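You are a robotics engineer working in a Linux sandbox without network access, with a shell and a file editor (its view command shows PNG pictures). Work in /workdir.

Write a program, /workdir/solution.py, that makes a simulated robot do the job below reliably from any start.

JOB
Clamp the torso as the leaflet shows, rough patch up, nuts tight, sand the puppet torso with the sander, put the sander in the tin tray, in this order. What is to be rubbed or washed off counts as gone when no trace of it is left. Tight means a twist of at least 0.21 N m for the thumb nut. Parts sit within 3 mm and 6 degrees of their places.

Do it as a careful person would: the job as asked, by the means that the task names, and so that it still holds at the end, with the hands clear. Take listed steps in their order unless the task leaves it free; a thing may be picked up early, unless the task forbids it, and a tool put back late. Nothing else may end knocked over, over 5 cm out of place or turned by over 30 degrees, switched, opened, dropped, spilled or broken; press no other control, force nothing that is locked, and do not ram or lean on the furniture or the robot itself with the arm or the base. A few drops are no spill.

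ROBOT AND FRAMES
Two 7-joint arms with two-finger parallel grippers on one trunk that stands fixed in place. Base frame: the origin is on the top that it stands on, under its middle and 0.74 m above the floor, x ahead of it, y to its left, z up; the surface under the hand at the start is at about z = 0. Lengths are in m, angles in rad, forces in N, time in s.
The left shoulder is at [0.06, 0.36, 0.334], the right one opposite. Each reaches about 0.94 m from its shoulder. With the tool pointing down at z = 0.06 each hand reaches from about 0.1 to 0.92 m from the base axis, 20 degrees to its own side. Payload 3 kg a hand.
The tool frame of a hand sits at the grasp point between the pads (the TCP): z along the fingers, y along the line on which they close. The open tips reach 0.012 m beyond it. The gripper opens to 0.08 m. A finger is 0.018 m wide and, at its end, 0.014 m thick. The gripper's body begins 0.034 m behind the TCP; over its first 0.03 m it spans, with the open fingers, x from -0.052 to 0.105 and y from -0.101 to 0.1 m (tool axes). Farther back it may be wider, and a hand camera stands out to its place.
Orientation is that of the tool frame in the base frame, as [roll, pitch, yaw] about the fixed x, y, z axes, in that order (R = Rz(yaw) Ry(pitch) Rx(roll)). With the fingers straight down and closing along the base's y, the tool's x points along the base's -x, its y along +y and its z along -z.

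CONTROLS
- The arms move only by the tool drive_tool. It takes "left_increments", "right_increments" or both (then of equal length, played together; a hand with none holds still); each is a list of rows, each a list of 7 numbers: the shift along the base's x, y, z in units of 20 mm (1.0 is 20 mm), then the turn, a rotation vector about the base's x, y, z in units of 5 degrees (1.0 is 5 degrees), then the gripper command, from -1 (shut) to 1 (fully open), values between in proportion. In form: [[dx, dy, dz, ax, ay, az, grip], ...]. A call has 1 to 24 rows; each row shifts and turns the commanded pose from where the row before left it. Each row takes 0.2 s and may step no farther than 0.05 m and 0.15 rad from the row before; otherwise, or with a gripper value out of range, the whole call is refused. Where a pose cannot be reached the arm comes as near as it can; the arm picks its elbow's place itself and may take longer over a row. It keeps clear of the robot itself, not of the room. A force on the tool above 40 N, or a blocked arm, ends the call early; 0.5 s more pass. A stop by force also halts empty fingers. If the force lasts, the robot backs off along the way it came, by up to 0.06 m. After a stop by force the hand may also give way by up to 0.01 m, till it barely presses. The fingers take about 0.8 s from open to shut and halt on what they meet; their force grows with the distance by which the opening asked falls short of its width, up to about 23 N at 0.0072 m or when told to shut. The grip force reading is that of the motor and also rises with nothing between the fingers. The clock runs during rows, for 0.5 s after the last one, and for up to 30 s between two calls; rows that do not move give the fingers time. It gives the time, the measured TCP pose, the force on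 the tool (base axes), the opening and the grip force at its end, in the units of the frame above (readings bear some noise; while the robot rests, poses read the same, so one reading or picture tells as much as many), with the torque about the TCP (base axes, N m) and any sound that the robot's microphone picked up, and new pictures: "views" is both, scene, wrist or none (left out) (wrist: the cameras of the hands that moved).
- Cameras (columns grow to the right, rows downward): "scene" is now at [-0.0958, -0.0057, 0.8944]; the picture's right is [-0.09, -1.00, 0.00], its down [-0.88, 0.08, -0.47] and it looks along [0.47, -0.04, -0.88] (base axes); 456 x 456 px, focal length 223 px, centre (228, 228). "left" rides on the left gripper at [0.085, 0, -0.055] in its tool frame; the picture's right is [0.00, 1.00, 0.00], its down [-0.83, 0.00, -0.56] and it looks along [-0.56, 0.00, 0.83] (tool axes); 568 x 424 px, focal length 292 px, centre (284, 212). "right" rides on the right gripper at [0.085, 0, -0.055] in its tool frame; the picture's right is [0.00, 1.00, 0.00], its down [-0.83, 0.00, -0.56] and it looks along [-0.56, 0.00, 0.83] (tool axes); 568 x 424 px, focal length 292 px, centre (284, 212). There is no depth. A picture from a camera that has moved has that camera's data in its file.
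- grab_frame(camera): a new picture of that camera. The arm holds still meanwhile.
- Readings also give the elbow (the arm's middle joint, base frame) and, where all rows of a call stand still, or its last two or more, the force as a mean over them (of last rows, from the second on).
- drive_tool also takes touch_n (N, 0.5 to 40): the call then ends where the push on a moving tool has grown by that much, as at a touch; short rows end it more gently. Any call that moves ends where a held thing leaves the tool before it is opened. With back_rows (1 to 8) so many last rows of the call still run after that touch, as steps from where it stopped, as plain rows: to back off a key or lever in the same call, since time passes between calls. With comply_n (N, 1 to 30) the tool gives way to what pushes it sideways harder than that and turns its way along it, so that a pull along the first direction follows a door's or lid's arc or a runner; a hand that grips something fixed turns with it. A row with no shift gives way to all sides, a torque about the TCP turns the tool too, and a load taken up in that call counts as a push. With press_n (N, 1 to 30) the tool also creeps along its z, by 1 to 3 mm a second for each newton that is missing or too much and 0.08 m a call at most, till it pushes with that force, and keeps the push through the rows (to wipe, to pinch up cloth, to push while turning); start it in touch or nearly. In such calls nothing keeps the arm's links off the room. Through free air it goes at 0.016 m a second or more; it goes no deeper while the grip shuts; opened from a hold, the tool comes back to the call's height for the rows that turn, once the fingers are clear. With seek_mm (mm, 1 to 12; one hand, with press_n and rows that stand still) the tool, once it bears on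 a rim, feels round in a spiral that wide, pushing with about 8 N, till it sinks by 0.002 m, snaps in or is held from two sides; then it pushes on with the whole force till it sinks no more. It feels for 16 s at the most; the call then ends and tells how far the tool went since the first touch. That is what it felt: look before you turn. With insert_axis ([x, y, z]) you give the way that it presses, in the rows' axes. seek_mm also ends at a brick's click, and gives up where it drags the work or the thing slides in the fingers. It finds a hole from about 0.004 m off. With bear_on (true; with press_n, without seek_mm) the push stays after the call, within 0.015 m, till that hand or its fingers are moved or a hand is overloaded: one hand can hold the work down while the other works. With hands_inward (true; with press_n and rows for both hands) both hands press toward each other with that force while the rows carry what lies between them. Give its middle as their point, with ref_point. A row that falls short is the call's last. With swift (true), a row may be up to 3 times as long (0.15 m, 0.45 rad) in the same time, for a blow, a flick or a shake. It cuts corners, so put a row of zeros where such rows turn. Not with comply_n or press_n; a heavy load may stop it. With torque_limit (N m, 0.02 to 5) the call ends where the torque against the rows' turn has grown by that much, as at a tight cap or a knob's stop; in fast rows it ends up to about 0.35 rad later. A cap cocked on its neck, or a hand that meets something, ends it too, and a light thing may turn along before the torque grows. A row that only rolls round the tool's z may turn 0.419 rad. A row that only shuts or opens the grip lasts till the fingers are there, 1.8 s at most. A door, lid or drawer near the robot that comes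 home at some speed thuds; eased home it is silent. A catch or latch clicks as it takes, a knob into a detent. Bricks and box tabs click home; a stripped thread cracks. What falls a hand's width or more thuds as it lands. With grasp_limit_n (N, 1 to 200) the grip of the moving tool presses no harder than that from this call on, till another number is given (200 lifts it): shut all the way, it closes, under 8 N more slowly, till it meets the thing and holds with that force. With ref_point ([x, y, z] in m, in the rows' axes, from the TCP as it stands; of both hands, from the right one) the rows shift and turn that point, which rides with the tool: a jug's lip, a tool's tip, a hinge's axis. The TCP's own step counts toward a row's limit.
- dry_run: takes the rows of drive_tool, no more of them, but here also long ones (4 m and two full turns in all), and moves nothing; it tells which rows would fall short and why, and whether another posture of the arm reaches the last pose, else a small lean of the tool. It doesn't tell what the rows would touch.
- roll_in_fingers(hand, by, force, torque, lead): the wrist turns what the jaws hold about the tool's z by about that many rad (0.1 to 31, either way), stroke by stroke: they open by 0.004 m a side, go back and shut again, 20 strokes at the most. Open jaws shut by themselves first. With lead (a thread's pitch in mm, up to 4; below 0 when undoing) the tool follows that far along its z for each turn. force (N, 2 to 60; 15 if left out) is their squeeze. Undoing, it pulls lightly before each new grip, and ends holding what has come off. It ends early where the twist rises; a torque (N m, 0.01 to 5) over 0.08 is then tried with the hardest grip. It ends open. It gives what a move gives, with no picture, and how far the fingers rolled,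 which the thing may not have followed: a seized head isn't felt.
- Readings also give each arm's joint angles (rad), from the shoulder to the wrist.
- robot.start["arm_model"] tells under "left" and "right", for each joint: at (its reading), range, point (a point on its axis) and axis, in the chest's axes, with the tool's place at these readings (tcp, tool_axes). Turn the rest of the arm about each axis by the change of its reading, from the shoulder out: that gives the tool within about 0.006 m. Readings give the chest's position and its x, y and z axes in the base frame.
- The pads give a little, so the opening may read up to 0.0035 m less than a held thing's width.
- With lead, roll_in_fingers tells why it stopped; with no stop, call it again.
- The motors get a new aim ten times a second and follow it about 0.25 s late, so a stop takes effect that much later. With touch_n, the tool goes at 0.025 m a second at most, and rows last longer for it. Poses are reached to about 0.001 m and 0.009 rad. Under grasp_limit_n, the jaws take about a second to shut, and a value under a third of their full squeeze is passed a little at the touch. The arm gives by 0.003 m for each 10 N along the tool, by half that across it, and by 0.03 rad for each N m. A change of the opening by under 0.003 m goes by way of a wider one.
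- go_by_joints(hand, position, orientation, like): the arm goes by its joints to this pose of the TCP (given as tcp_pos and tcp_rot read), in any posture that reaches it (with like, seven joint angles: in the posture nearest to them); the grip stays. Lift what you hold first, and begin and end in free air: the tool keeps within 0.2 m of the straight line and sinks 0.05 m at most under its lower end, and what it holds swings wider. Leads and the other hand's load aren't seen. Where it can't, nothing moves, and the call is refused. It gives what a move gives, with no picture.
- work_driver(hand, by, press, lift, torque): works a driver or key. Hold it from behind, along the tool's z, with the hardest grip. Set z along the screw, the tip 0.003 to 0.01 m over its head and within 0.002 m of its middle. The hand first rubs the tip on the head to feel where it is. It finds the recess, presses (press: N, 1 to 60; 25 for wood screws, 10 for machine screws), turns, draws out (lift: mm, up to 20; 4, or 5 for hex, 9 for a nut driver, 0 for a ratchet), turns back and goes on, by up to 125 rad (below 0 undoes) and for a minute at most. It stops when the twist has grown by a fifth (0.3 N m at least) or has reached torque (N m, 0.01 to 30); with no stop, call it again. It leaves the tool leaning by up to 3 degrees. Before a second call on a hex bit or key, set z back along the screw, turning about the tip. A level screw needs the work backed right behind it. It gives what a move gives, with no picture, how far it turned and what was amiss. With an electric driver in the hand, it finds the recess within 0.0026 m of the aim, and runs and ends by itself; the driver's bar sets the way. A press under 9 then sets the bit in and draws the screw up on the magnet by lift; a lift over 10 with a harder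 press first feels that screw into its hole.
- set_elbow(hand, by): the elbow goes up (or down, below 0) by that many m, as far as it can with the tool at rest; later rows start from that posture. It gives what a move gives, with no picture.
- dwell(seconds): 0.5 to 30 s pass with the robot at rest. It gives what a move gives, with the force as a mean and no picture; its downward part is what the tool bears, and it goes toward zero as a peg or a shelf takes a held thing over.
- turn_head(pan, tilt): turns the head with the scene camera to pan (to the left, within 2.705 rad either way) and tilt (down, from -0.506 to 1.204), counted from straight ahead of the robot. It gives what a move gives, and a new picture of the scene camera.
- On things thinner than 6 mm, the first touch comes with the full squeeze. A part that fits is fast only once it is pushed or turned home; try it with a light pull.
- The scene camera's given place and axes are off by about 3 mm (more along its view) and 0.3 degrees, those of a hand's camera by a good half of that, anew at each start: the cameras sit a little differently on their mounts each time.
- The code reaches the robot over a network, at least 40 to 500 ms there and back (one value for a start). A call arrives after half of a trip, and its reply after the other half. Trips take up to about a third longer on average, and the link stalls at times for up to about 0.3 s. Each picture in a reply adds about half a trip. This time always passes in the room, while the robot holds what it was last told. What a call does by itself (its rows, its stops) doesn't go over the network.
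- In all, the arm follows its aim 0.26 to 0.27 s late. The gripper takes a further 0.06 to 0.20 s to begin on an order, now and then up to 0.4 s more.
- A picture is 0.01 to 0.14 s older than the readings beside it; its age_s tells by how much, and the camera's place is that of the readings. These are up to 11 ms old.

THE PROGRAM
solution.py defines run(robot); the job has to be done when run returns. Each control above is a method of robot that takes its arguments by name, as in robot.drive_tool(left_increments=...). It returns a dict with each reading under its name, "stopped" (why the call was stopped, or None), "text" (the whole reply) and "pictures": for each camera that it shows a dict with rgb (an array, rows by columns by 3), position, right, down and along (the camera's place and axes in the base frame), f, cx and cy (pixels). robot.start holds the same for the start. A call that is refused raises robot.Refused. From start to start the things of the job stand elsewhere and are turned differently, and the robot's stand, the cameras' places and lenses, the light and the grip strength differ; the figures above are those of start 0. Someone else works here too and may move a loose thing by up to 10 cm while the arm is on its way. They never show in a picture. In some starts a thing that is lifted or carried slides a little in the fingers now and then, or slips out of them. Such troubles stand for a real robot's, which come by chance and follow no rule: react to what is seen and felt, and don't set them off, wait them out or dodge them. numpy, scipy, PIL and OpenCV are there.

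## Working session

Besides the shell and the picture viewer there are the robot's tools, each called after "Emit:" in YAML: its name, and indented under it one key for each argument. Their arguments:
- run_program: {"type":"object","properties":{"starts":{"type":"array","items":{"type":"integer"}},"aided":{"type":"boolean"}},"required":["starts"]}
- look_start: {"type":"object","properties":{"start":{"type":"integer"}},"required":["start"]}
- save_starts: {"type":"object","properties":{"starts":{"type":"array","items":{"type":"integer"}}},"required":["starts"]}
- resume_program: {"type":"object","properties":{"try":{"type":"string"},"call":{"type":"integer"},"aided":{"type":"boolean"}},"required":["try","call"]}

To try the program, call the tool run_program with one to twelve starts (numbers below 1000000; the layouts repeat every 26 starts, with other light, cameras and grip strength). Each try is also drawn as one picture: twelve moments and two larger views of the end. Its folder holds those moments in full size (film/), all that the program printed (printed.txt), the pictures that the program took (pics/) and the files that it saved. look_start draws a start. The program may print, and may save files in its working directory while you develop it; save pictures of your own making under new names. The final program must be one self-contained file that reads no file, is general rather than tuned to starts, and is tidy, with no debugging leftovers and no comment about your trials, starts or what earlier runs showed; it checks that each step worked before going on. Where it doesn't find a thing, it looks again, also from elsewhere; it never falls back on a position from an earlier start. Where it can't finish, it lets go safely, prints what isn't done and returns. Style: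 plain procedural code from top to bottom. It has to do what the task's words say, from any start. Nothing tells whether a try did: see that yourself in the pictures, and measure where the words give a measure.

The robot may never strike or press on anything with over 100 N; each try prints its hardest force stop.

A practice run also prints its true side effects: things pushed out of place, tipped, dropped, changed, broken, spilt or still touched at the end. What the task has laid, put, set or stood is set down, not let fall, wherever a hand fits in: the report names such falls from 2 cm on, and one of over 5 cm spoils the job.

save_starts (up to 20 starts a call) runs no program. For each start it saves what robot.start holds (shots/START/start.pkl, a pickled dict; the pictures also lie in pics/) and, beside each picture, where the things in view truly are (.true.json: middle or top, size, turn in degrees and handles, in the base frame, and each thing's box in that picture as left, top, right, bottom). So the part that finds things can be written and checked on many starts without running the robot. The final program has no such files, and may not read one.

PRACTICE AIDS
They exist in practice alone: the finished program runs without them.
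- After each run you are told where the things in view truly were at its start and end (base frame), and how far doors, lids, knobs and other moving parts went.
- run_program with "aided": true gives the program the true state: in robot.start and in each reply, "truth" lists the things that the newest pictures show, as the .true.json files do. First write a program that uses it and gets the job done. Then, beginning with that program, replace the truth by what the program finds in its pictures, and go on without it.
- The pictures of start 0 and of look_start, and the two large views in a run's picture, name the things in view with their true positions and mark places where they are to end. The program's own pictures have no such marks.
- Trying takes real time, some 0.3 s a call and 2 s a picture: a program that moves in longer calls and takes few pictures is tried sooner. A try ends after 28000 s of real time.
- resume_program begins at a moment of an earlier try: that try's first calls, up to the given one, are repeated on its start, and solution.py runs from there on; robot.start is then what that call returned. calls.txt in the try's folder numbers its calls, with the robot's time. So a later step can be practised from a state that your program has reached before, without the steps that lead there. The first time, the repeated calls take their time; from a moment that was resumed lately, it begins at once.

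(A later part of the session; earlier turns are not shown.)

```bash
cd /workdir && cat dev/p45_see.py dev/p60_look.py
```

```text
# ---------------------------------------------------------------- finding things in pictures

# Colours against that of the bench, as logarithms of red over green and of green over blue, and their spreads.
TINTS = dict(bench=(0, 0, 0.07, 0.1), jig=(0.035, -0.06, 0.045, 0.05), cradle=(0.18, 0.12, 0.065, 0.11), sander=(0.115, 0.135, 0.06, 0.08),
             bar=(-0.65, -0.02, 0.33, 0.3), nut=(-0.14, -0.27, 0.13, 0.15), tray=(-0.14, -0.26, 0.1, 0.12),
             torso=(-0.025, 0.015, 0.06, 0.07), rest=(-0.025, 0.015, 0.06, 0.07), paper=(0.29, -0.21, 0.12, 0.12))
FLAT = (0.01, 0.01, 0, 0, 0, 0.1)
TILTED = (0.01, 0.01, 0.006, 0.1, 0.1, 0.1)
SEEN, CLEARLY_SEEN = 0.6, 0.75
TURNED_OVER = pose(turn=(np.pi, 0, 0))


def colour_logs(view):
    return np.log(cv2.GaussianBlur(view['rgb'].astype(np.float32), (0, 0), 0.7) + 4)


def bench_tint(view):
    """The commonest colour on the bench in a wide view, which gives away the camera's colour cast."""
    tints = -np.diff(colour_logs(view))[::6, ::6]
    points = point_at_height(view, 6 * np.argwhere(np.ones(tints.shape[:2]))[:, ::-1], 0)
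    on_bench = on_open_bench(view, points) if 'tool' in view else np.linalg.norm(points - (0.22, -0.05, 0), axis=1) < 0.25
    tints = tints.reshape(-1, 2)[on_bench if on_bench.any() else ...]
    return tints[np.exp(-(cdist(tints, tints) / 0.04) ** 2).sum(1).argmax()]


def likeness(view, kind):
    """For each pixel, from 0 to 1, how much it has the colour of that kind of thing."""
    def nearness(tint, red, green, red_spread, green_spread):
        return np.exp(-(((tint - [red, green]) / [red_spread, green_spread]) ** 2).sum(-1) ** 2).astype(np.float32)

    logs = colour_logs(view)
    tint, bench = -np.diff(logs), state['bench tint'][view['camera']]
    for _ in range(3):
        bench = np.average(tint[::4, ::4], (0, 1), np.dstack([nearness(tint[::4, ::4], *bench, 0.08, 0.1) + 1e-9] * 2))
    like = nearness(tint - bench, *TINTS[kind])
    if kind in ('nut', 'torso', 'rest'):
        wood = nearness(tint - bench, *TINTS['bench']) + 1e-3
        span = int(0.25 * view['f'] / camera_pose(view)[2, 3]) | 1
        brighter = logs[..., 1] - cv2.blur(wood * logs[..., 1], (span, span)) / cv2.blur(wood, (span, span))
        like *= np.clip(0.8 - 4 * brighter if kind == 'nut' else 0.1 + 3.5 * brighter, 0, 1)
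    return like


def top_view(view, image, frame, xs, ys):
    """The image laid out on the bench, on a grid in the frame's axes: rows along x, columns along y."""
    grid = np.stack([*np.meshgrid(xs, ys, indexing='ij'), np.zeros((len(xs), len(ys)))], -1)
    return cv2.remap(image, project(view, apply(frame, grid)).astype(np.float32), None, cv2.INTER_LINEAR)


def find_bench(view):
    """The bench's edges as (point, inward normal): the far one, then the right, the near and the left one."""
    grid = np.arange(-1.3, 1.3, 0.005)
    wood = ndimage.binary_opening(top_view(view, likeness(view, 'bench'), np.eye(4), grid, grid) > 0.3, iterations=2)
    labels = ndimage.label(wood)[0]
    bench = labels == np.bincount(labels[wood], minlength=2).argmax()
    if not 8000 < bench.sum() < 60000:
        return None
    rim = grid[np.argwhere(bench & ~ndimage.binary_erosion(bench))]
    best, edges = 0, None
    for angle in np.arange(-0.5, np.pi / 2 - 0.5, 0.004):
        normals = -np.array([(np.cos(a), np.sin(a), 0) for a in angle - np.arange(4) * np.pi / 2])
        depths = normals[:, :2] @ rim.T
        levels = depths.min(1, keepdims=True) + np.arange(0, 0.05, 0.002)
        votes = np.exp(-((depths[:, None] - levels[..., None]) / 0.005) ** 2).sum(2)
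        if votes.max(1).sum() > best:
            best, edges = votes.max(1).sum(), list(zip(levels[range(4), votes.argmax(1), None] * normals, normals))
    return edges


def find_leaflet(view):
    """The leaflet stands against the far wall; its pose is that of the middle of its lower edge."""
    point, normal = state['edges'][0]
    frame = flat_pose(*point, np.arctan2(normal[0], -normal[1]))
    xs, ys = np.arange(-1, 1, 0.005), np.arange(-0.35, 0, 0.005)
    wood = top_view(view, likeness(view, 'bench'), frame, xs, ys)
    along = ndimage.uniform_filter1d(wood, 84, 0)
    score = np.roll(along, 3, 1) - np.roll(along, -3, 1) + np.roll(np.roll(wood, 47, 0) + np.roll(wood, -47, 0), -3, 1) / 4
    i, j = np.unravel_index(score[:, 3:-3].argmax(), score[:, 3:-3].shape)
    T, share = fit(SHAPES['leaflet'], frame @ pose((xs[i], ys[j + 3], 0)), [view], (0.03, 0.03, 0, 0, 0, 0.1))
    return T if share > 0.35 else None


def others_than(name):
    """Shapes and poses of all the other known things."""
    poses = {**state['things'], **{key: tool_pose(hand) @ in_hand for hand, (key, in_hand) in state['held'].items()}}
    return [(shape_of(key), T) for key, T in poses.items() if key != name]


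def room_around(points, names):
    """How far each row of points stays from the named things."""
    room = np.full(len(points), 1.0)
    for name in names:
        local = apply(inverse(state['things'][name]), points)
        for low, high in shape_of(name)['boxes']:
            room = np.minimum(room, np.maximum(low - local, local - high).max(2).min(1))
    return room


def on_open_bench(view, points):
    """Which points lie over the bench, hidden neither by the leaflet nor by the robot."""
    eye = camera_pose(view)[:3, 3]
    good = in_sight(view, points, [(SHAPES['leaflet'], state['leaflet'])])
    for point, normal in state['edges']:
        good &= (points - point) @ normal > 0.01
    balls = [MAST_BALLS]
    for hand in HANDS:
        centres, radii = arm_balls(hand, view['postures'][hand])
        balls.append(np.c_[centres[0], 0.8 * radii][:6 if hand == view['camera'] else None])
    balls = np.vstack(balls)
    balls = balls[np.linalg.norm(balls[:, :3] - eye, axis=1) > 0.15]
    rays = (points - eye)[:, None]
    nearest = np.clip((rays * (balls[:, :3] - eye)).sum(2) / (rays ** 2).sum(2), 0, 1)
    return good & (np.linalg.norm(eye + nearest[..., None] * rays - balls[:, :3], axis=2) > balls[:, 3]).all(1)


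def surface_points(shape, count=120):
    """Points just within the shape's surface, and points on a level ring round it."""
    random = state['random']
    corners = shape['vertices'][shape['faces']]
    areas = np.linalg.norm(np.cross(corners[:, 1] - corners[:, 0], corners[:, 2] - corners[:, 0]), axis=1)
    faces = random.choice(len(areas), count, p=areas / areas.sum())
    inside = (corners[faces] * random.dirichlet(np.ones(3), count)[..., None]).sum(1) - 0.001 * shape['normals'][faces]
    angle = np.linspace(0, 2 * np.pi, 400, endpoint=False)
    ways = np.stack([np.cos(angle), np.sin(angle), 0 * angle], 1)
    rim = shape['vertices'][(ways @ shape['vertices'].T).argmax(1)] * [1, 1, 0] + 0.008 * ways + inside.mean(0) * UP
    run = np.r_[0, np.cumsum(np.linalg.norm(np.diff(rim, axis=0), axis=1))]
    return inside, np.stack([np.interp(np.linspace(0, run[-1], count // 2), run, values) for values in rim.T], 1)


def colour_score(view, like, points, poses):
    """How fully the colour fills the thing at each pose, less how much it reaches beyond it."""
    inside, around = (sample(like, project(view, apply(poses, group))).mean(1) for group in points)
    return inside - around


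def likely_poses(name, view, like, points):
    """A few distinct poses, lying on the bench, that suit the colours in the view."""
    random = state['random']
    height = 0.005 if name == 'torso' else 0.0
    pixels = np.argwhere(ndimage.grey_erosion(like, 3) > 0.35)[:, ::-1]
    if not len(pixels):
        return []
    spots = point_at_height(view, random.choice(pixels, 6000), height + points[0][:, 2].mean())
    beneath = ('jig', 'tray', 'rest') if name in state['disturbed'] else {'torso': ['rest'], 'rest': ['torso']}.get(name, ())
    solid_things = state['things'].keys() - {name, *beneath}
    spots = spots[on_open_bench(view, spots) & (room_around(spots[:, None] * [1, 1, 0] + 0.004 * UP, solid_things) > 0.002)]
    places = np.c_[spots[:, :2], random.uniform(-np.pi, np.pi, len(spots))]
    size = np.linalg.norm(points[1], axis=1).max()
    for spread, kept in ((0.008, 24), (0.005, 12), (0.003, 8), (0.0015, 6), (0, 5)):
        if not len(places):
            return []
        poses = np.tile(pose((0, 0, height)), (len(places), 1, 1))
        poses[:, :2, 3], poses[:, :3, :3] = places[:, :2], Rotation.from_rotvec(places[:, 2:] * UP).as_matrix()
        score, best = colour_score(view, like, points, poses), []
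        while len(best) < kept and score.max() > 0.1:
            best.append(score.argmax())
            score[np.linalg.norm(poses[:, :2, [0, 3]] - poses[best[-1], :2][:, [0, 3]], axis=1) @ [size, 1] < 0.4 * size] = 0
        places = (places[best] + random.normal(0, 1, (80, len(best), 3)) * [spread, spread, spread / size]).reshape(-1, 3)
    return poses[best]


def chest_points(torso, step=0.5):
    x, y = np.meshgrid(np.arange(0, 50, step), np.arange(-29, 29, step), indexing='ij')
    half = np.interp(x, *np.array(TORSO_STATIONS).T)
    z = 0.6 * half * np.maximum(0, 1 - np.abs(y / half) ** 3) ** (1 / 3)
    return apply(torso, np.stack([x, y, z], -1) / 1000)


def rough_area(view, torso):
    """The area of the dark specks on the torso's chest, in square millimetres."""
    chest = cv2.GaussianBlur(sample(view['tones'], project(view, chest_points(torso))).mean(2), (0, 0), 1.5)
    dips = np.minimum(ndimage.grey_closing(chest, (17, 1)), ndimage.grey_closing(chest, (1, 17))) - chest
    return np.count_nonzero(dips[10:-10, 10:-10] > 0.03) / 4


def sole_redness(view, sander):
    """How red the view is where it should show the sander's paper."""
    points = apply(sander, [(x, y, 0.0007) for x in np.linspace(-0.0205, 0.0205, 9) for y in np.linspace(-0.034, 0.034, 15)])
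    points = points[in_sight(view, points, [(SHAPES['sander'], sander)])]
    return (sample(view['tones'], project(view, points)) @ [1, -2, 1]).mean() if len(points) else -0.1


def is_other_way_round(name, view, T):
    """The sander and the torso keep their outlines when turned over, but the paper and the patch give it away."""
    if name == 'sander':
        return sole_redness(view, T) < sole_redness(view, T @ pose((0, 0, 0.0315)) @ TURNED_OVER)
    if name != 'torso' or abs(T[2, 2]) < 0.7:
        return False
    face_up = T if T[2, 2] > 0 else T @ TURNED_OVER
    if in_sight(view, chest_points(face_up, 5)[2:-1, 2:-1].reshape(-1, 3)).all():
        return (rough_area(view, face_up) > 40) != (T[2, 2] > 0)
    return name not in state['things'] or state['things'][name][2, 2] * T[2, 2] < 0


def search_lie(name, view, like, lie, freedom, hints):
    """Looks for the thing as it lies in one way. Returns how well it was seen, from 0 to 1, and its pose."""
    shape = moved(shape_of(name), lie)
    points = surface_points(shape)
    others = [(shape_of(key), tool_pose(hand) @ in_hand) for hand, (key, in_hand) in state['held'].items()]
    if name == 'rest' and 'torso' in state['things']:
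        others.append((SHAPES['torso'], state['things']['torso']))

    def rate(T):
        reach = max(3, 0.009 * view['f'] / np.linalg.norm(camera_pose(view)[:3, 3] - T[:3, 3]))
        T, share = fit(shape, T, [view], freedom, np.geomspace(reach, 1.5, 7), others)
        sunk = apply(T, shape['vertices'])[:, 2].min() < -0.005
        if name in state['disturbed'] and (sunk or is_other_way_round(name, view, T @ lie)):
            share *= 0.7
        colour = colour_score(view, like, points, T[None])[0]
        return share * min(1, colour / 0.4) * min(1, 0.15 + on_open_bench(view, apply(T, points[0])).mean()), T

    best = max(map(rate, [*likely_poses(name, view, like, points), *hints]), key=lambda result: result[0], default=(0, np.eye(4)))
    if 0.3 < best[0] < 0.9:
        nudges = [flat_pose(*nudge) for nudge in ((0.013, 0, 0, 0), (-0.013, 0, 0, 0), (0, 0.013, 0, 0), (0, -0.013, 0, 0), (0, 0, 0, np.pi))]
        best = max([best, *(rate(best[1] @ nudge) for nudge in nudges)], key=lambda result: result[0])
    return best[0], best[1] @ lie


def search(name, view, expected=None):
    """Looks for the thing anywhere in the view. Returns how well it was seen, from 0 to 1, and its pose.

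    A part that has been disturbed is looked for in all its lies, and then also aslant on top of something.
    """
    like = likeness(view, kind_of(name))
    if name not in state['disturbed']:
        upright, freedom = (lying(name), TILTED) if name == 'torso' else (np.eye(4), FLAT)
        return search_lie(name, view, like, upright, freedom, [] if expected is None else [expected @ inverse(upright)])
    if name == 'sander':
        like = np.maximum(like, likeness(view, 'paper'))
    hints = [] if expected is None else [expected @ inverse(lying(name, lie_of(name, expected)[0]))]
    for freedom in (TILTED,) if name == 'torso' else (FLAT, TILTED):
        found = [search_lie(name, view, like, lying(name, lie[0]), freedom, hints) for lie in LIES[kind_of(name)]]
        best = max(found, key=lambda result: result[0])
        if best[0] > CLEARLY_SEEN:
            break
    return best


# ---------------------------------------------------------------- looking round

# Places over the bench to look down on: x and y in the leaflet's frame, and the camera's distance.
VIEWPOINTS = np.array([(0, -0.25, 0.42), (-0.33, -0.17, 0.42), (0.28, -0.2, 0.42), (0.1, -0.42, 0.32), (-0.2, -0.42, 0.32),
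                       (0.14, -0.13, 0.32), (-0.14, -0.13, 0.32), (0.38, -0.02, 0.32), (0.38, -0.35, 0.32),
                       (-0.42, 0.02, 0.32), (-0.46, -0.35, 0.32)])


def look(robot, camera):
    keep(robot.dwell(seconds=0.5))
    view = make_view(robot.grab_frame(camera=camera), camera)
    if camera not in state['bench tint']:
        state['bench tint'][camera] = bench_tint(view)
    return view


def look_down_on(robot, point, distance, hands=HANDS, facing=None, lean=0.4):
    """A view of the point from whichever hand can get above it, or None."""
    turns = np.arange(-6, 6) * np.pi / 6
    penalties = np.abs(np.sin(turns)) if facing is None else 4 * np.abs(turns)
    yaws = turns + (yaw_of(state['leaflet']) + np.pi / 2 if facing is None else facing)
    routes = [[viewing_pose(point, distance, yaw, lean)] for yaw in yaws]
    for hand in by_ease(state['held'] or hands, routes):
        if begin_route(robot, hand, routes, penalties) is not None:
            return look(robot, hand)
    return None


def survey_room(robot):
    """Finds the bench, the walls along its far and right edges, and the leaflet."""
    view = make_view(robot.start, 'scene')
    for pan, tilt in ((0, 1.1), (-0.4, 1.0), (0.4, 1.0), (0, 0.8)):
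        state['bench tint']['scene'] = bench_tint(view)
        state['edges'] = find_bench(view)
        state['leaflet'] = find_leaflet(view) if state['edges'] else None
        if state['leaflet'] is not None:
            return
        view = make_view(keep(robot.turn_head(pan=pan, tilt=tilt)), 'scene')
    raise Setback('the bench with the leaflet was not found')


def find(robot, names):
    """Looks over the bench from one place after another till the named things are found."""
    points = apply(state['leaflet'], VIEWPOINTS * [1, 1, 0])
    stops = list(zip(points, VIEWPOINTS[:, 2]))
    if len(names) == 1 and names[0] in state['last places']:
        last = state['last places'][names[0]] * [1, 1, 0]
        stops = [(last, 0.36), *sorted(stops, key=lambda stop: np.linalg.norm(stop[0] - last))]
    views, scores = [], dict.fromkeys(names, 0.0)
    for number, stop in enumerate(stops):
        views.append(look_down_on(robot, *stop))
        if len(names) > 1 and number < 2:
            continue
        for name in names:
            for view in 2 * views:
                score, T = search(name, view) if view and scores[name] < 0.9 else (0, None)
                if score > max(SEEN, scores[name]):
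                    scores[name], state['things'][name] = score, T
        views = []
        if min(score for name, score in scores.items() if name != 'rest') > (CLEARLY_SEEN if number < 4 else SEEN):
            return
    raise Setback('not found: ' + ', '.join(name for name in names if name not in state['things']))


def forget(name):
    state['last places'][name] = state['things'].pop(name)[:3, 3]
    if kind_of(name) in LIES:
        state['disturbed'].add(name)


def calibrate(robot, hand):
    """Works out from three views of the jig how the hand's camera sits on its mount."""
    jig, facing = state['things']['jig'], yaw_of(state['leaflet']) + np.pi / 2
    views = [look_down_on(robot, apply(jig, (-0.01, 0, 0.03)), 0.25, [hand], facing + turn, lean)
             for turn, lean in ((-1.0, 0.15), (0, 0.3), (1.0, 0.15))]
    views = [view for view in views if view]
    if views:
        jig, share = fit(SHAPES['jig'], jig, views, FLAT, others=others_than('jig'), camera_freedom=[0.002] * 3 + [0.004] * 3)
        if share > SEEN:
            state['things']['jig'] = state['calibrated'][hand] = jig


def equivalents(name, T):
    """The poses in which the part looks the same."""
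    count = SYMMETRY[kind_of(name)]
    return [T @ flat_pose(0, 0, 0, 2 * np.pi * k / count) for k in range(count)]


def is_near(A, B, distance, angle):
    return np.all(np.array(gap_between(A, B)) < (distance, angle))


def look_again(name, view):
    """Finds the thing anew in a view from close by. Returns whether it is about where it was."""
    expected = state['things'][name]
    score, T = search(name, view, expected)
    if score < 0.5:
        forget(name)
        return False
    same_way_up = [twin for twin in equivalents(name, T) if twin[2, :3] @ T[2, :3] > 0.6]
    state['things'][name] = min(same_way_up, key=lambda T: gap_between(T, expected)[1])
    return is_near(state['things'][name], expected, 0.012, 0.2)


def measure_nut(hand, view):
    """Finds how far the held nut has slid along its axis; sideways the grasp tells more than the picture does."""
    name, in_hand = state['held'][hand]
    expected, small = view['tool'] @ in_hand, shrunk(view, 2)
    starts = [expected @ flat_pose(0, 0, z, yaw) for z in (0, -0.005, 0.005, -0.01, 0.01) for yaw in (0, 0.35, -0.35)]
    fits = [fit(SHAPES['nut'], start, [small], (0.001, 0.001, 0.004, 0, 0, 0.3), (6, 4, 3, 2, 1.5)) for start in starts]
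    T, share = max(fits, key=lambda result: result[1])
    slid = (inverse(expected) @ T)[2, 3]
    if share > SEEN and abs(slid) > 0.0015:
        state['held'][hand] = name, in_hand @ pose((0, 0, slid))
    return share > 0.4


def measure_load(hand, view):
    """Finds how the held part sits in the fingers, where it may have slid and swung. Returns whether it was seen."""
    name, in_hand = state['held'][hand]
    if kind_of(name) == 'nut':
        return measure_nut(hand, view)
    shape, freedom, small = shape_of(name), (0.004, 0.004, 0.004, 0.1, 0.1, 0.1), shrunk(view, 4)
    expected, fits = view['tool'] @ in_hand, []

    def merit(result):
        return result[1] - np.dot(gap_between(result[0], expected), (2, 0.2))

    for shifts, turns, enough in (([0], [0], 0.92), ((-0.01, -0.005, 0, 0.005, 0.01), (-0.3, -0.1, 0.1, 0.3), 0.84),
                                  ((-0.015, 0, 0.015), (-0.9, -0.7, -0.5, 0, 0.5, 0.7, 0.9), SEEN)):
        slides = [pose((x, 0, z), (0, turn, 0)) for x in shifts for z in {0, shifts[-1] / 2} for turn in turns]
        fits += [fit(shape, view['tool'] @ slid @ in_hand, [small], freedom, (8, 6, 4, 3, 2, 1.5)) for slid in slides]
        fits.sort(key=merit, reverse=True)
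        if merit(fits[0]) > enough and (len(fits) > 1 or is_near(fits[0][0], expected, 0.002, 0.04)):
            finer = [(*fit(shape, T, [view], freedom, (6, 4, 3, 2, 1.5)), share) for T, share in fits[:10]]
            state['held'][hand] = name, inverse(view['tool']) @ max(finer, key=lambda result: merit(result) + result[2])[0]
            return True
    return False
```

```bash
cd /workdir && cat dev/p70_handle.py
```

```text
# ---------------------------------------------------------------- taking things and putting them down

OPEN_BENCH = (0.45, 0)
STAND_OFF = pose((0, 0, -0.13))


def load_pose(hand):
    return tool_pose(hand) @ state['held'][hand][1]


def rise(robot, hand, height, way=raised):
    """Lifts the tool to that height, straight up or backed along its axis."""
    aim = state['aim'][hand]
    if aim[2, 3] < height and slide(robot, hand, way(aim, height - aim[2, 3])):
        keep(robot.dwell(seconds=1.0))
        raise Setback(f'the {hand} hand was stopped on its way up')


def pick_up(robot, hand, name, grasp, opening):
    """Grips the part and lifts it. Returns False if it turns out to lie elsewhere."""
    target = state['things'][name] @ grasp
    if begin_route(robot, hand, [approach(target)]) is None:
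        raise Setback(f'the {hand} arm found no way to the {name}')
    set_grip(robot, hand, opening)
    far = look(robot, hand)
    if not look_again(name, far):
        return False
    T = state['things'][name]
    freedom = FLAT if np.allclose(T[2], (0, 0, 1, 0)) else TILTED
    go(robot, hand, backed(T @ grasp, 0.045))
    near = look(robot, hand)
    now, share = fit(shape_of(name), T, [near], freedom)
    if share < SEEN or not is_near(now, T, 0.005, 0.12):
        forget(name)
    if name not in state['things'] or name in state['disturbed'] and not look_again(name, near):
        rise(robot, hand, target[2, 3] + SAFE_HEIGHT, backed)
        return False
    T = state['things'][name] = fit(shape_of(name), now, [far, near], freedom, (3, 2, 1.5))[0]
    if slide(robot, hand, T @ grasp, 0.005, touch_n=6) and not is_near(tool_pose(hand), T @ grasp, 0.003, 0.1):
        state['failed grasps'].append(T @ grasp)
        raise Setback(f'the hand met something on its way down to the {name}')
    go(robot, hand, T @ grasp)
    set_grip(robot, hand, 0)
    if abs(finger_gap(hand) - lie_of(name, T)[2] / 1000) > 0.012:
        state['failed grasps'].append(T @ grasp)
        raise Setback(f'the fingers did not close on the {name}')
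    state['failed grasps'] = []
    state['held'][hand] = name, inverse(squared_up(name, inverse(state['things'].pop(name)) @ tool_pose(hand)))
    rise(robot, hand, tool_pose(hand)[2, 3] + SAFE_HEIGHT + 0.005, backed)
    measure_load(hand, look(robot, hand))
    return True


def drag_out(robot, name):
    """Draws a part that no hand can grip towards the open bench with the shut fingertips."""
    T, random = state['things'][name], state['random']
    points = apply(T, surface_points(shape_of(name), 400)[0])
    shifts = np.array([0.045 * np.array([np.cos(angle), np.sin(angle), 0]) for angle in np.arange(16) * np.pi / 8])
    moved = points + shifts[:, None]
    room = np.minimum(*ball_clearances('left', moved, 0)) + 5 * np.minimum(0.01, room_around(moved, state['things'].keys() - {name, 'rest'}))
    shift = shifts[np.argmax(room - 0.4 * np.linalg.norm(T[:2, 3] + shifts[:, :2] - OPEN_BENCH, axis=1))]
    spots = random.choice(points[points[:, 2] > points[:, 2].max() - 0.003], 1500)
    tools = np.array([tool_down(spot, random.uniform(-np.pi, np.pi), random.uniform(-0.5, 0.4)) @ pose((0, 0, -0.012)) for spot in spots])
    cost = crowding(name, tools, np.zeros(len(tools))) + hand_tightness('left', tools) + 50 * np.linalg.norm(spots - T[:3, 3], axis=1)
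    best = np.argsort(cost + random.uniform(0, 3, len(cost)))[:80]
    routes = [[*approach(tool), pose(shift) @ tool] for tool in tools[best]]
    forget(name)
    for hand in by_ease(HANDS, routes):
        number = begin_route(robot, hand, routes, cost[best])
        if number is not None:
            set_grip(robot, hand, 0)
            go(robot, hand, backed(routes[number][1], 0.02))
            if slide(robot, hand, backed(routes[number][1], -0.008), 0.003, touch_n=2):
                drive(robot, hand, [STILL] * 2 + [(shift / 12, np.zeros(3))] * 12, press_n=4)
            rise(robot, hand, SAFE_HEIGHT + 0.03, backed)
            return
    raise Setback(f'no hand gets at the {name} where it lies')


def meeting_poses(giver, held_by, taken_by, count=80):
    """Poses in the air at which one hand can offer a part to the other, and what they cost the other."""
    random = state['random']
    poses = np.tile(np.eye(4), (20000, 1, 1))
    poses[:, :3, :3] = Rotation.from_quat(random.normal(size=(len(poses), 4))).as_matrix()
    poses[:, :3, 3] = random.uniform((0.3, -0.12, 0.2), (0.58, 0.12, 0.36), (len(poses), 3))
    giving, taking = poses @ held_by, poses @ taken_by
    across = unit(giving[:, :3, 2] - taking[:, :3, 2])[:, 1] * (-1 if giver == 'left' else 1)
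    lowest = np.minimum(*(apply(tools, HAND_CORNERS)[:, :, 2].min(1) for tools in (giving, taking)))
    poses = poses[(across > 0.75) & (np.maximum(giving[:, 2, 2], taking[:, 2, 2]) < 0.15) & (lowest > SAFE_HEIGHT)]
    cost = hand_tightness(giver, poses @ held_by) + hand_tightness(other(giver), poses @ taken_by) + 5 * poses[:, 2, 3]
    best = np.argsort(cost + random.uniform(0, 1, len(cost)))[:count]
    routes = [[T @ taken_by @ STAND_OFF, T @ taken_by] for T in poses[best]]
    return poses[best], postures(other(giver), routes)[1].min(1) + 5 * poses[best, 2, 3]


def hand_over(robot, giver):
    """Passes a part that was picked up toppled to the other hand, which takes it by its upper side. Returns that hand."""
    taker, (name, in_hand) = other(giver), state['held'][giver]
    grasps, cost = handing_costs(name, inverse(in_hand)[None], finger_gap(giver))
    grasp, width = grasps[cost.argmin()], LIES[kind_of(name)][0][2] / 1000
    if not np.isfinite(cost.min()):
        raise Setback(f'there is no room for the other hand on the {name}')
    poses, costs = meeting_poses(giver, inverse(in_hand), grasp)
    if begin_route(robot, giver, [[T @ inverse(in_hand), T @ inverse(in_hand) @ STAND_OFF] for T in poses], costs) is None:
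        raise Setback(f'the {giver} arm found no way to offer the {name}')
    if not measure_load(giver, look(robot, giver)):
        raise Setback(f'the {name} is not seen in the fingers as it should be')
    target = load_pose(giver) @ grasp
    q, cost = postures(taker, [[target @ STAND_OFF, target]])
    if not any(travel(robot, taker, target @ STAND_OFF, q[0, i]) for i in np.argsort(cost[0])[:6] if np.isfinite(cost[0, i])):
        raise Setback(f'the {taker} arm found no way to the {name}')
    set_grip(robot, taker, width + 0.018)
    leaving = taker
    try:
        if slide(robot, taker, target, 0.01, touch_n=5) or not go(robot, taker, target):
            raise Setback(f'the {taker} hand does not get round the {name}')
        set_grip(robot, taker, 0)
        if abs(finger_gap(taker) - width) > 0.012:
            raise Setback(f'the fingers did not close on the {name}')
        state['held'] = {taker: (name, inverse(squared_up(name, inverse(load_pose(giver)) @ tool_pose(taker))))}
        state['working'], leaving = taker, giver
    finally:
        set_grip(robot, leaving, finger_gap(leaving) + 0.014)
        slide(robot, leaving, state['aim'][leaving] @ STAND_OFF)
    return taker


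def take(robot, name, grasps, *goal_lists):
    """Takes the part so that it can be brought to its goals, fetching it out of a tight spot first. Returns the hand."""
    fetched = 0
    for _ in range(10):
        if name not in state['things']:
            find(robot, [name])
        toppled = any(lie_of(name, state['things'][name])[0])
        choice = working = (np.inf, None, None, None) if toppled else best_grasp(name, grasps, goal_lists)
        if working[0] > 4 + 3 * fetched:
            fetching = best_grasp(name, fetching_grasps(name))
            choice = fetching if fetching[0] + 2 + 3 * fetched < working[0] else working
        cost, hand, grasp, opening = choice
        if not np.isfinite(cost) or len(state['failed grasps']) >= 3:
            state['failed grasps'] = []
            drag_out(robot, name)
            continue
        for needed in (other(hand), hand) if toppled else (hand,):
            if needed not in state['calibrated']:
                calibrate(robot, needed)
        if pick_up(robot, hand, name, grasp, opening):
            if choice is working:
                return hand
            set_aside(robot, hand_over(robot, hand) if toppled else hand, grasps, goal_lists)
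            fetched += 1
    raise Setback(f'the {name} could not be taken')


def carry(robot, hand, goals, penalties=0.0, spin=0.0):
    """Brings the held part over the easiest of the goals. Returns that goal."""
    name, in_hand = state['held'][hand]
    number = begin_route(robot, hand, [carrying_route(name, goal, inverse(in_hand)) for goal in goals], penalties, spin)
    if number is None:
        raise Setback(f'the {hand} arm found no way to bring the {name}')
    return goals[number]


def bring_to(robot, hand, T):
    """Puts the held part at the pose, through free air close by."""
    if not go(robot, hand, T @ inverse(state['held'][hand][1])):
        keep(robot.dwell(seconds=1.0))
        raise Setback(f'the {hand} hand could not get into place')


def lower(robot, hand, drop, force=4):
    """Lowers the tool gently till it has sunk by drop or bears on something. Returns how far it sank."""
    start = state['aim'][hand]
    slide(robot, hand, raised(start, -drop), 0.003, touch_n=force)
    return start[2, 3] - tool_pose(hand)[2, 3]


def let_go(robot, hand, goal):
    """Leaves the part at the goal: opens the fingers a little and lifts the hand clear."""
    state['things'][state['held'].pop(hand)[0]] = goal
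    set_grip(robot, hand, finger_gap(hand) + 0.014)
    rise(robot, hand, max(tool_pose(hand)[2, 3] + 0.06, SAFE_HEIGHT + 0.025))


def set_down(robot, hand, goal):
    """Sets the part, which hangs over the goal, down on it."""
    bring_to(robot, hand, raised(goal, 0.025))
    if lower(robot, hand, 0.035, 3) < 0.015:
        raise Setback('the place to set it down is not free')
    let_go(robot, hand, goal)


def free_places(hand, count=2500):
    """Poses on the open bench for the held part, the way up that the hold allows and with room for the hand, the better ones first."""
    name, in_hand = state['held'][hand]
    shape, random = shape_of(name), state['random']
    places = random.uniform([0.18, -0.5, -np.pi], [0.68, 0.5, np.pi], (count, 3))
    lie = min((lying(name, lie[0]) for lie in LIES[kind_of(name)]), key=lambda lie: (lie @ inverse(in_hand))[2, 2] - 0.3 * lie[2, 2])
    poses = np.array([flat_pose(x, y, 0, yaw) for x, y, yaw in places]) @ lie
    points = apply(poses, surface_points(shape)[0])
    room = np.minimum(room_around(points * [1, 1, 0], state['things']), np.minimum(*ball_clearances(hand, points, 0.015)))
    for point, normal in state['edges']:
        room = np.minimum(room, ((points - point) @ normal).min(1) - 0.03)
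    poses, room = poses[room > 0.012], room[room > 0.012]
    tools = poses @ inverse(in_hand)
    cost = (crowding(name, tools, np.full(len(tools), finger_gap(hand) + 0.014)) + hand_tightness(hand, tools)
            - 40 * np.minimum(room, 0.05) + 4 * np.linalg.norm(poses[:, :2, 3] - OPEN_BENCH, axis=1) + random.uniform(0, 1.5, len(room)))
    return poses[np.argsort(cost)[:min(80, np.isfinite(cost).sum())]]


def set_aside(robot, hand, grasps=None, goal_lists=()):
    """Sets the held part down on a free place from which it can well be taken again."""
    name, in_hand = state['held'][hand]
    places = free_places(hand)
    if not len(places):
        let_go_on_the_spot(robot)
        forget(name)
        raise Setback(f'there is no free place for the {name}')
    cost = postures(hand, [carrying_route(name, place, inverse(in_hand)) for place in places])[1].min(1) + np.arange(len(places)) / 40
    best = np.argsort(cost)[:8]
    for i in best:
        state['things'][name] = places[i]
        cost[i] += min(20, best_grasp(name, grasps or working_grasps(name), goal_lists[:1])[0])
        del state['things'][name]
    place = carry(robot, hand, places[best], cost[best])
    measure_load(hand, look(robot, hand))
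    set_down(robot, hand, place)


def clear_hands(robot):
    """Brings the working hand up and sets down what it holds."""
    hand = state['working']
    state['aim'][hand] = tool_pose(hand)
    if hand not in state['held'] and state['opening'][hand] == 0:
        set_grip(robot, hand, finger_gap(hand) + 0.014)
    rise(robot, hand, SAFE_HEIGHT + 0.03, raised if hand in state['held'] else backed)
    if hand in state['held']:
        set_aside(robot, hand)


def let_go_on_the_spot(robot):
    """Lowers what is still held till it bears on something, and leaves it there."""
    for hand in list(state['held']):
        lower(robot, hand, tool_pose(hand)[2, 3], 3)
        let_go(robot, hand, load_pose(hand))
```

```bash
cd /workdir && cat dev/p80_job.py; cat dev/offlib.py dev/ov.py
```

```text
# ---------------------------------------------------------------- the steps of the job

# Where the parts belong in the jig's frame.
PLACES = {'cradle': (-0.045, 0, 0.018), 'torso': (0.0042, 0, 0.052), 'bar': (-0.045, 0, 0.0525),
          'first nut': (-0.045, -0.042, 0.0785), 'second nut': (-0.045, 0.042, 0.0785)}
STUD_TOP = 0.092
FIRST_TURN, STROKE, SPARE_TURN = 1.2, 2.7, 0.25
TIGHT, MOST_TWIST = 0.25, 0.7
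CHEST = (0.025, 0, 0.0234)
MOST_BUMPS = 4


def place_of(name):
    return state['things']['jig'] @ pose(PLACES[name])


def refit_jig(view):
    """Each hand sees the jig at a slightly different place; takes it as this view shows it."""
    last = state['things']['jig']
    jig, share = max((fit(SHAPES['jig'], start, [view], FLAT, (4, 3, 2, 1.5), others_than('jig'))
                      for start in (last, state['calibrated'].get(view['camera'], last))), key=lambda result: result[1])
    if share > SEEN:
        state['things']['jig'] = jig


def look_at_jig(robot):
    view = look_down_on(robot, apply(state['things']['jig'], (-0.01, 0, 0.05)), 0.25, state['calibrated'] or HANDS)
    if view is None:
        raise Setback('no hand gets a view of the jig')
    return view


def line_up(robot, hand, on_jig, height):
    """Holds the part exactly that high over a pose in the jig's frame, judging part and jig from the same picture."""
    for number in range(7):
        view = look(robot, hand)
        if not measure_load(hand, view):
            raise Setback('the part is not seen in the fingers as it should be')
        refit_jig(view)
        wanted = raised(state['things']['jig'] @ on_jig, height)
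        if is_near(load_pose(hand), wanted, 0.0004 + 0.00015 * number, 0.005 + 0.002 * number):
            return
        if is_near(load_pose(hand), wanted, 0.004, 0.1):
            bring_to(robot, hand, raised(wanted, 0.01))
        bring_to(robot, hand, wanted)
    raise Setback('the part could not be lined up with the jig')


def is_in_place(name, view):
    """Whether the view shows the part at its place on the jig."""
    refit_jig(view)
    is_nut = kind_of(name) == 'nut'
    freedom = (0.001, 0.001, 0.005, 0, 0, 0.3) if is_nut else (0.003, 0.003, 0.003, 0.05, 0.05, 0.05)
    starts = [state['things'][name] @ flat_pose(0, 0, 0, yaw) for yaw in ((0, 0.35, -0.35) if is_nut else (0,))]
    T, share = max((fit(shape_of(name), start, [view], freedom, others=others_than(name)) for start in starts), key=lambda result: result[1])
    if share < 0.5 or is_other_way_round(name, view, T):
        forget(name)
        return False
    state['things'][name] = T
    return any(is_near(T, goal, 0.003, 0.6 if is_nut else 0.1) for goal in equivalents(name, place_of(name)))


def is_on_jig(robot, name):
    """Whether the part is at its place already; looks there only if that is about where it was last."""
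    last = state['things'][name][:3, 3] if name in state['things'] else state['last places'].get(name)
    if last is None or np.linalg.norm((last - place_of(name)[:3, 3])[:2]) > 0.045:
        return False
    state['things'].setdefault(name, place_of(name))
    return is_in_place(name, look_at_jig(robot))


def put_on_jig(robot, name):
    """Lays the torso in the cradle, or slides the cradle or the bar down the studs."""
    if is_on_jig(robot, name):
        return
    hand = take(robot, name, working_grasps(name), equivalents(name, place_of(name)))
    on_jig = inverse(state['things']['jig']) @ carry(robot, hand, equivalents(name, place_of(name)))
    height = 0.025 if name == 'torso' else STUD_TOP + 0.003 - PLACES[name][2]
    for aside in (0, 0.0014, -0.0014, 0):
        line_up(robot, hand, pose((0, aside, 0)) @ on_jig, height)
        start = tool_pose(hand)[2, 3]
        seat = start - height if name == 'torso' else max(start - height, STUD_TOP - 0.034 + 0.0015)
        end = seat - (0 if name == 'cradle' else 0.003)
        while tool_pose(hand)[2, 3] > seat + 0.0015 and lower(robot, hand, tool_pose(hand)[2, 3] - end) > 0.001:
            pass
        if tool_pose(hand)[2, 3] < seat + 0.007:
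            let_go(robot, hand, state['things']['jig'] @ on_jig)
            if not is_in_place(name, look(robot, hand)):
                raise Setback(f'the {name} is not seen at its place')
            return
        rise(robot, hand, start + 0.003)
    raise Setback(f'the {name} does not go down to its place')


def nut_goals(name):
    return [raised(place_of(name), 0.01) @ flat_pose(0, 0, 0, yaw) for yaw in np.arange(12) * np.pi / 6]


def start_nut(robot, name):
    """Feels the nut onto its stud and starts it on the thread."""
    hand = take(robot, name, working_grasps(name), nut_goals(name))
    on_jig = inverse(state['things']['jig']) @ carry(robot, hand, nut_goals(name), spin=FIRST_TURN + SPARE_TURN)
    for _ in range(3):
        line_up(robot, hand, on_jig, STUD_TOP + 0.003 - on_jig[2, 3])
        drive(robot, hand, [STILL] * 4, press_n=5, seek_mm=3)
        if load_pose(hand)[2, 3] < STUD_TOP - 0.0035:
            drive(robot, hand, [(np.zeros(3), -FIRST_TURN / 8 * UP)] * 8, press_n=3, torque_limit=0.15)
            let_go(robot, hand, load_pose(hand))
            return
        rise(robot, hand, tool_pose(hand)[2, 3] + 0.008)
    raise Setback(f'the {name} does not go onto its stud')


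def stroke_routes(name):
    """The ways for a hand to come down round the nut on its stud and to turn it by one stroke."""
    tools = [tool_down(apply(place_of(name), (0, 0, 0.0165)), yaw) for yaw in np.arange(12) * np.pi / 6]
    return [[raised(T, 0.05), *(T @ pose(turn=(0, 0, angle)) for angle in np.linspace(0, STROKE, 4))] for T in tools]


def roll(robot, hand, angle, **options):
    """Turns the upright tool on the spot, clockwise as seen from above. Returns why it stopped early, or None."""
    count = int(abs(angle) / 0.3) + 1
    return drive(robot, hand, [(np.zeros(3), -angle / count * UP)] * count, **options)


def tighten(robot, name, tight_strokes):
    """Turns the nut stroke by stroke till two strokes in a row have met more twist than the job asks for.

    Some last strokes then draw it up till the fingers slip or catch on its lobes; the weaker the grip, the more of them.
    """
    for hand in by_ease(state['calibrated'] or HANDS, stroke_routes(name)):
        number = begin_route(robot, hand, stroke_routes(name), spin=STROKE + SPARE_TURN)
        if number is not None:
            break
    else:
        raise Setback(f'no arm found a way to the {name}')
    set_grip(robot, hand, 0.048)
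    refit_jig(look(robot, hand))
    start = stroke_routes(name)[number][1]
    go(robot, hand, raised(start, 0.025))
    if lower(robot, hand, 0.025) < 0.02:
        raise Setback(f'the fingers do not go round the {name}')
    go(robot, hand, start)
    for _ in range(35):
        set_grip(robot, hand, 0)
        last_strokes = 2 if state['reading'][hand + '_gripper_force'] > 26 else 6
        if abs(finger_gap(hand) - 0.031) > 0.007:
            forget(name)
            del state['last places'][name]
            raise Setback(f'the {name} is not on its stud')
        stopped = roll(robot, hand, STROKE, torque_limit=TIGHT if tight_strokes < 2 else MOST_TWIST)
        if stopped and 'torque' not in stopped and tight_strokes < 2:
            raise Setback(f'the {hand} hand met something while it turned')
        tight_strokes = tight_strokes + 1 if stopped or tight_strokes >= 2 else 0
        if not tight_strokes:
            start[:2, 3] += (tool_pose(hand) - start)[:2, 3] / 3  # a running nut draws the hand towards its axis
        set_grip(robot, hand, 0.048)
        if tight_strokes >= 2 + last_strokes:
            rise(robot, hand, SAFE_HEIGHT + 0.025)
            state['things'][name] = place_of(name)
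            if not is_in_place(name, look(robot, hand)):
                raise Setback(f'the {name} is not seen at its place')
            return
        if roll(robot, hand, -turn_of(inverse(start) @ tool_pose(hand))[2]):
            raise Setback(f'the {hand} hand met something while it turned back')
        if not is_near(state['aim'][hand], start, 0.0006, 0.1):
            go(robot, hand, start)
    raise Setback(f'the {name} does not get tight')


def screw_on(robot, name, tight_strokes=0):
    if name not in state['things']:
        is_on_jig(robot, name)
    if name not in state['things'] or np.linalg.norm((state['things'][name] - place_of(name))[:2, 3]) > 0.005:
        start_nut(robot, name)
        tight_strokes = 0
    tighten(robot, name, tight_strokes)


def centre_torso(robot):
    """The torso has some play along its axis. Checks that it has not crept, or nudges it back with the shut fingertips."""
    for _ in range(4):
        view = look_at_jig(robot)
        refit_jig(view)
        hand, place = view['camera'], place_of('torso')
        T, share = fit(SHAPES['torso'], place, [view], (0.003, 0.001, 0.001, 0.02, 0.02, 0.02), others=others_than('torso'))
        if share < 0.5:
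            raise Setback('the torso is not seen in the clamp')
        state['things']['torso'], crept = T, (inverse(place) @ T)[0, 3]
        if abs(crept) < 0.002:
            return
        routes = [[place @ tool_down((np.sign(crept) * x, 0, z), yaw) for x, z in ((0.102, 0.09), (0.102, 0.016), (0.091, 0.016))]
                  for yaw in (np.pi / 2, -np.pi / 2)]
        number = begin_route(robot, hand, routes)
        if number is not None:
            set_grip(robot, hand, 0)
            if lower(robot, hand, 0.074) > 0.07:
                go(robot, hand, routes[number][2])
                go(robot, hand, routes[number][1])
            rise(robot, hand, SAFE_HEIGHT + 0.03)
    raise Setback('the torso does not sit at its place')


def sanding_goals():
    return [place_of('torso') @ flat_pose(*CHEST, yaw) for yaw in (np.pi / 2, -np.pi / 2)]


def tray_goals():
    return [state['things']['tray'] @ flat_pose(0, 0, 0.004, yaw) for yaw in np.arange(12) * np.pi / 6]


def sand(robot):
    """Strokes the chest lengthwise with light pressure till the patch is gone, and then some more."""
    hand = take(robot, 'sander', working_grasps('sander'), sanding_goals(), tray_goals())
    goal = carry(robot, hand, sanding_goals())
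    measure_load(hand, look(robot, hand))
    stroke, clean_looks = 0.0075 * place_of('torso')[:3, 0], 0
    for _ in range(12):
        bring_to(robot, hand, raised(goal, 0.008))
        if not 0.002 < lower(robot, hand, 0.015, 2) < 0.014:
            raise Setback('the sander does not meet the chest where it should')
        drive(robot, hand, [STILL] * 2, press_n=3)
        drive(robot, hand, [(way * stroke, np.zeros(3)) for way in (1, 1, -1, -1, -1, -1, 1, 1) * 3], press_n=3)
        rise(robot, hand, tool_pose(hand)[2, 3] + 0.09)
        go(robot, hand, state['aim'][hand] @ pose((-0.03, 0, 0)))
        view = look(robot, hand)
        measure_load(hand, view)
        clean_looks = 0 if rough_area(view, state['things']['torso']) > 2.5 else clean_looks + 1
        if clean_looks == 3:
            return
    raise Setback('the rough patch still shows')


def put_sander_away(robot):
    if 'tray' not in state['things']:
        find(robot, ['tray'])
    grasps = working_grasps('sander', leans=(0, -0.3, -0.6, 0.3))
    for hand, (name, in_hand) in list(state['held'].items()):
        if rate_goals(hand, name, [inverse(in_hand)], tray_goals())[0] > 8:
            set_aside(robot, hand, grasps, [tray_goals()])
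    hand = next(iter(state['held'])) if state['held'] else take(robot, 'sander', grasps, tray_goals())
    for _ in range(4):
        goal = carry(robot, hand, tray_goals())
        view = look(robot, hand)
        measure_load(hand, view)
        tray, share = fit(SHAPES['tray'], state['things']['tray'], [view], FLAT, others=others_than('tray'))
        if share > SEEN and is_near(tray, state['things']['tray'], 0.008, 0.1):
            state['things']['tray'] = tray
            break
        if look_again('tray', view):
            break
        if 'tray' not in state['things']:
            find(robot, ['tray'])
    else:
        raise Setback('the tray is not found under the sander')
    set_down(robot, hand, min(tray_goals(), key=lambda T: gap_between(T, goal)[1]))
    if not look_again('sander', look(robot, hand)):
        raise Setback('the sander is not seen in the tray')


def find_everything(robot):
    survey_room(robot)
    choose_resting_postures()
    find(robot, ['jig', 'cradle', 'bar', 'sander', 'tray', 'torso', 'rest', 'first nut', 'second nut'])


def park_both(robot):
    for hand in HANDS:
        park(robot, hand)


STEPS = [('find the things', find_everything),
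         ('put the cradle on the studs', put_on_jig, 'cradle'),
         ('lay the torso in the cradle', put_on_jig, 'torso'),
         ('put the bar over the torso', put_on_jig, 'bar'),
         ('screw the first nut on', screw_on, 'first nut'),
         ('screw the second nut on', screw_on, 'second nut'),
         ('retighten the first nut', screw_on, 'first nut', 2),
         ('check the torso in the clamp', centre_torso),
         ('sand the rough patch', sand),
         ('put the sander in the tray', put_sander_away),
         ('check the torso again', centre_torso),
         ('take the hands clear', park_both)]


def carry_out(robot, title, step, *arguments, attempts=10):
    """Does one step, trying again after a setback. Returns whether it is done."""
    for attempt in range(attempts):
        try:
            if attempt:
                clear_hands(robot)
            step(robot, *arguments)
            return True
        except (Setback, robot.Refused) as setback:
            print(f'Setback in "{title}": {setback}')
            if state['bumps'] >= MOST_BUMPS:
                break
    return False


def run(robot):
    state.update({'arm_model': robot.start['arm_model'], 'reading': robot.start, 'edges': None, 'leaflet': None,
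                  'things': {}, 'held': {}, 'last places': {}, 'disturbed': set(), 'failed grasps': [], 'calibrated': {},
                  'working': 'left', 'opening': dict.fromkeys(HANDS, 0.08), 'resting': dict.fromkeys(HANDS, FOLDED),
                  'refused postures': {hand: [] for hand in HANDS}, 'bumps': 0, 'bench tint': {},
                  'camera_error': dict.fromkeys((*HANDS, 'scene'), np.eye(4)), 'random': np.random.default_rng(0)})
    state['aim'] = {hand: tool_pose(hand) for hand in HANDS}
    for number, step in enumerate(STEPS):
        if not carry_out(robot, *step):
            if not carry_out(robot, 'set down what is held', clear_hands):
                carry_out(robot, 'let go', let_go_on_the_spot, attempts=1)
            print('Not done: ' + '; '.join(title for title, *_ in STEPS[number:]))
            return
    print('The torso is clamped and sanded, and the sander is in the tray.')
TT=pickle.load(open('dev/TT.pk','rb'))
TRUE={'cradle':'waist cradle','bar':'clamp bar','torso':'puppet torso','nut':'thumb nut','sander':'sander','tray':'tin tray'}
def true_poses(truth,name):
    out=[]
    for t in truth:
        if t['name']==TRUE[name.split()[-1]]:
            z=t['centre'][2] if name=='torso' else t['foot_top_z'][0]
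            out.append(flat_pose(t['centre'][0],t['centre'][1],z,np.radians(t['yaw']+(30 if 'nut' in name else 0))))
    return out
def show(T): return f'{T[:3,3]*1000} rot {np.degrees(turn_of(T))}'
def layout(s):
    st=pickle.load(open(f'shots/{s}/start.pkl','rb'))
    state.update(arm_model=st['arm_model'],reading=st,opening={h:0.08 for h in HANDS},held={},things={},disturbed=set(),**{'failed grasps':[],'refused postures':{h:[] for h in HANDS}},working='left',random=np.random.default_rng(0),resting={h:FOLDED for h in HANDS})
    L=[t for t in TT[s] if t['name']=='leaflet'][0]
    F=flat_pose(L['centre'][0],L['centre'][1],0,np.radians(L['yaw']))@pose((0,-0.0965,0))
    state['leaflet']=F
    state['edges']=[(apply(F,(0,0.195,0)),-F[:3,1]),(apply(F,(0.54,0,0)),-F[:3,0])]
    choose_resting_postures()
    return st
def restore(f):
    """state as it was at a saved view"""
    state['disturbed']=set(); state['bench tint']=dict.fromkeys(HANDS,np.array([0.19,0.34])); d=os.path.dirname(f); s=sorted(glob.glob(d+'/state*.pk'),key=lambda x:int(x.split('state')[-1][:-3]))[-1]
    state['refused postures']={h:[] for h in HANDS}; state.update(pickle.load(open(s,'rb'))); v=load(f); state.update(pickle.load(open(f,'rb'))['state']); return v
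import sys
ims=[]
for f in sys.argv[3:]:
    d=pickle.load(open(f,'rb')); v=load(f); state.update(d['state'])
    im=np.ascontiguousarray(v['rgb'][::-1,::-1]); z=float(sys.argv[2]); im=cv2.resize(im,None,fx=z,fy=z,interpolation=cv2.INTER_CUBIC)
    items={n:(shape_of(n),T) for n,T in state['things'].items() if n.split()[-1] in SHAPES}
    for h,(n,H) in state['held'].items(): items[n]=(shape_of(n),tool_pose(h)@H)
    for n,(shape,T) in items.items():
        e,a=outline(shape,T,v,[o for k,o in items.items() if k!=n],spacing=6)
        for p in (np.array(v['rgb'].shape[1::-1])-0.5-project(v,apply(T,edge_points(shape,e,a))))*z-0.5: cv2.circle(im,tuple(int(round(x*8)) for x in p),6,(0,255,255),-1,cv2.LINE_AA,3)
    cv2.putText(im,f.split('/')[-1][:-4],(4,14),0,0.45,(255,0,0),1); ims.append(im)
sheet(ims,int(sys.argv[1]))
```

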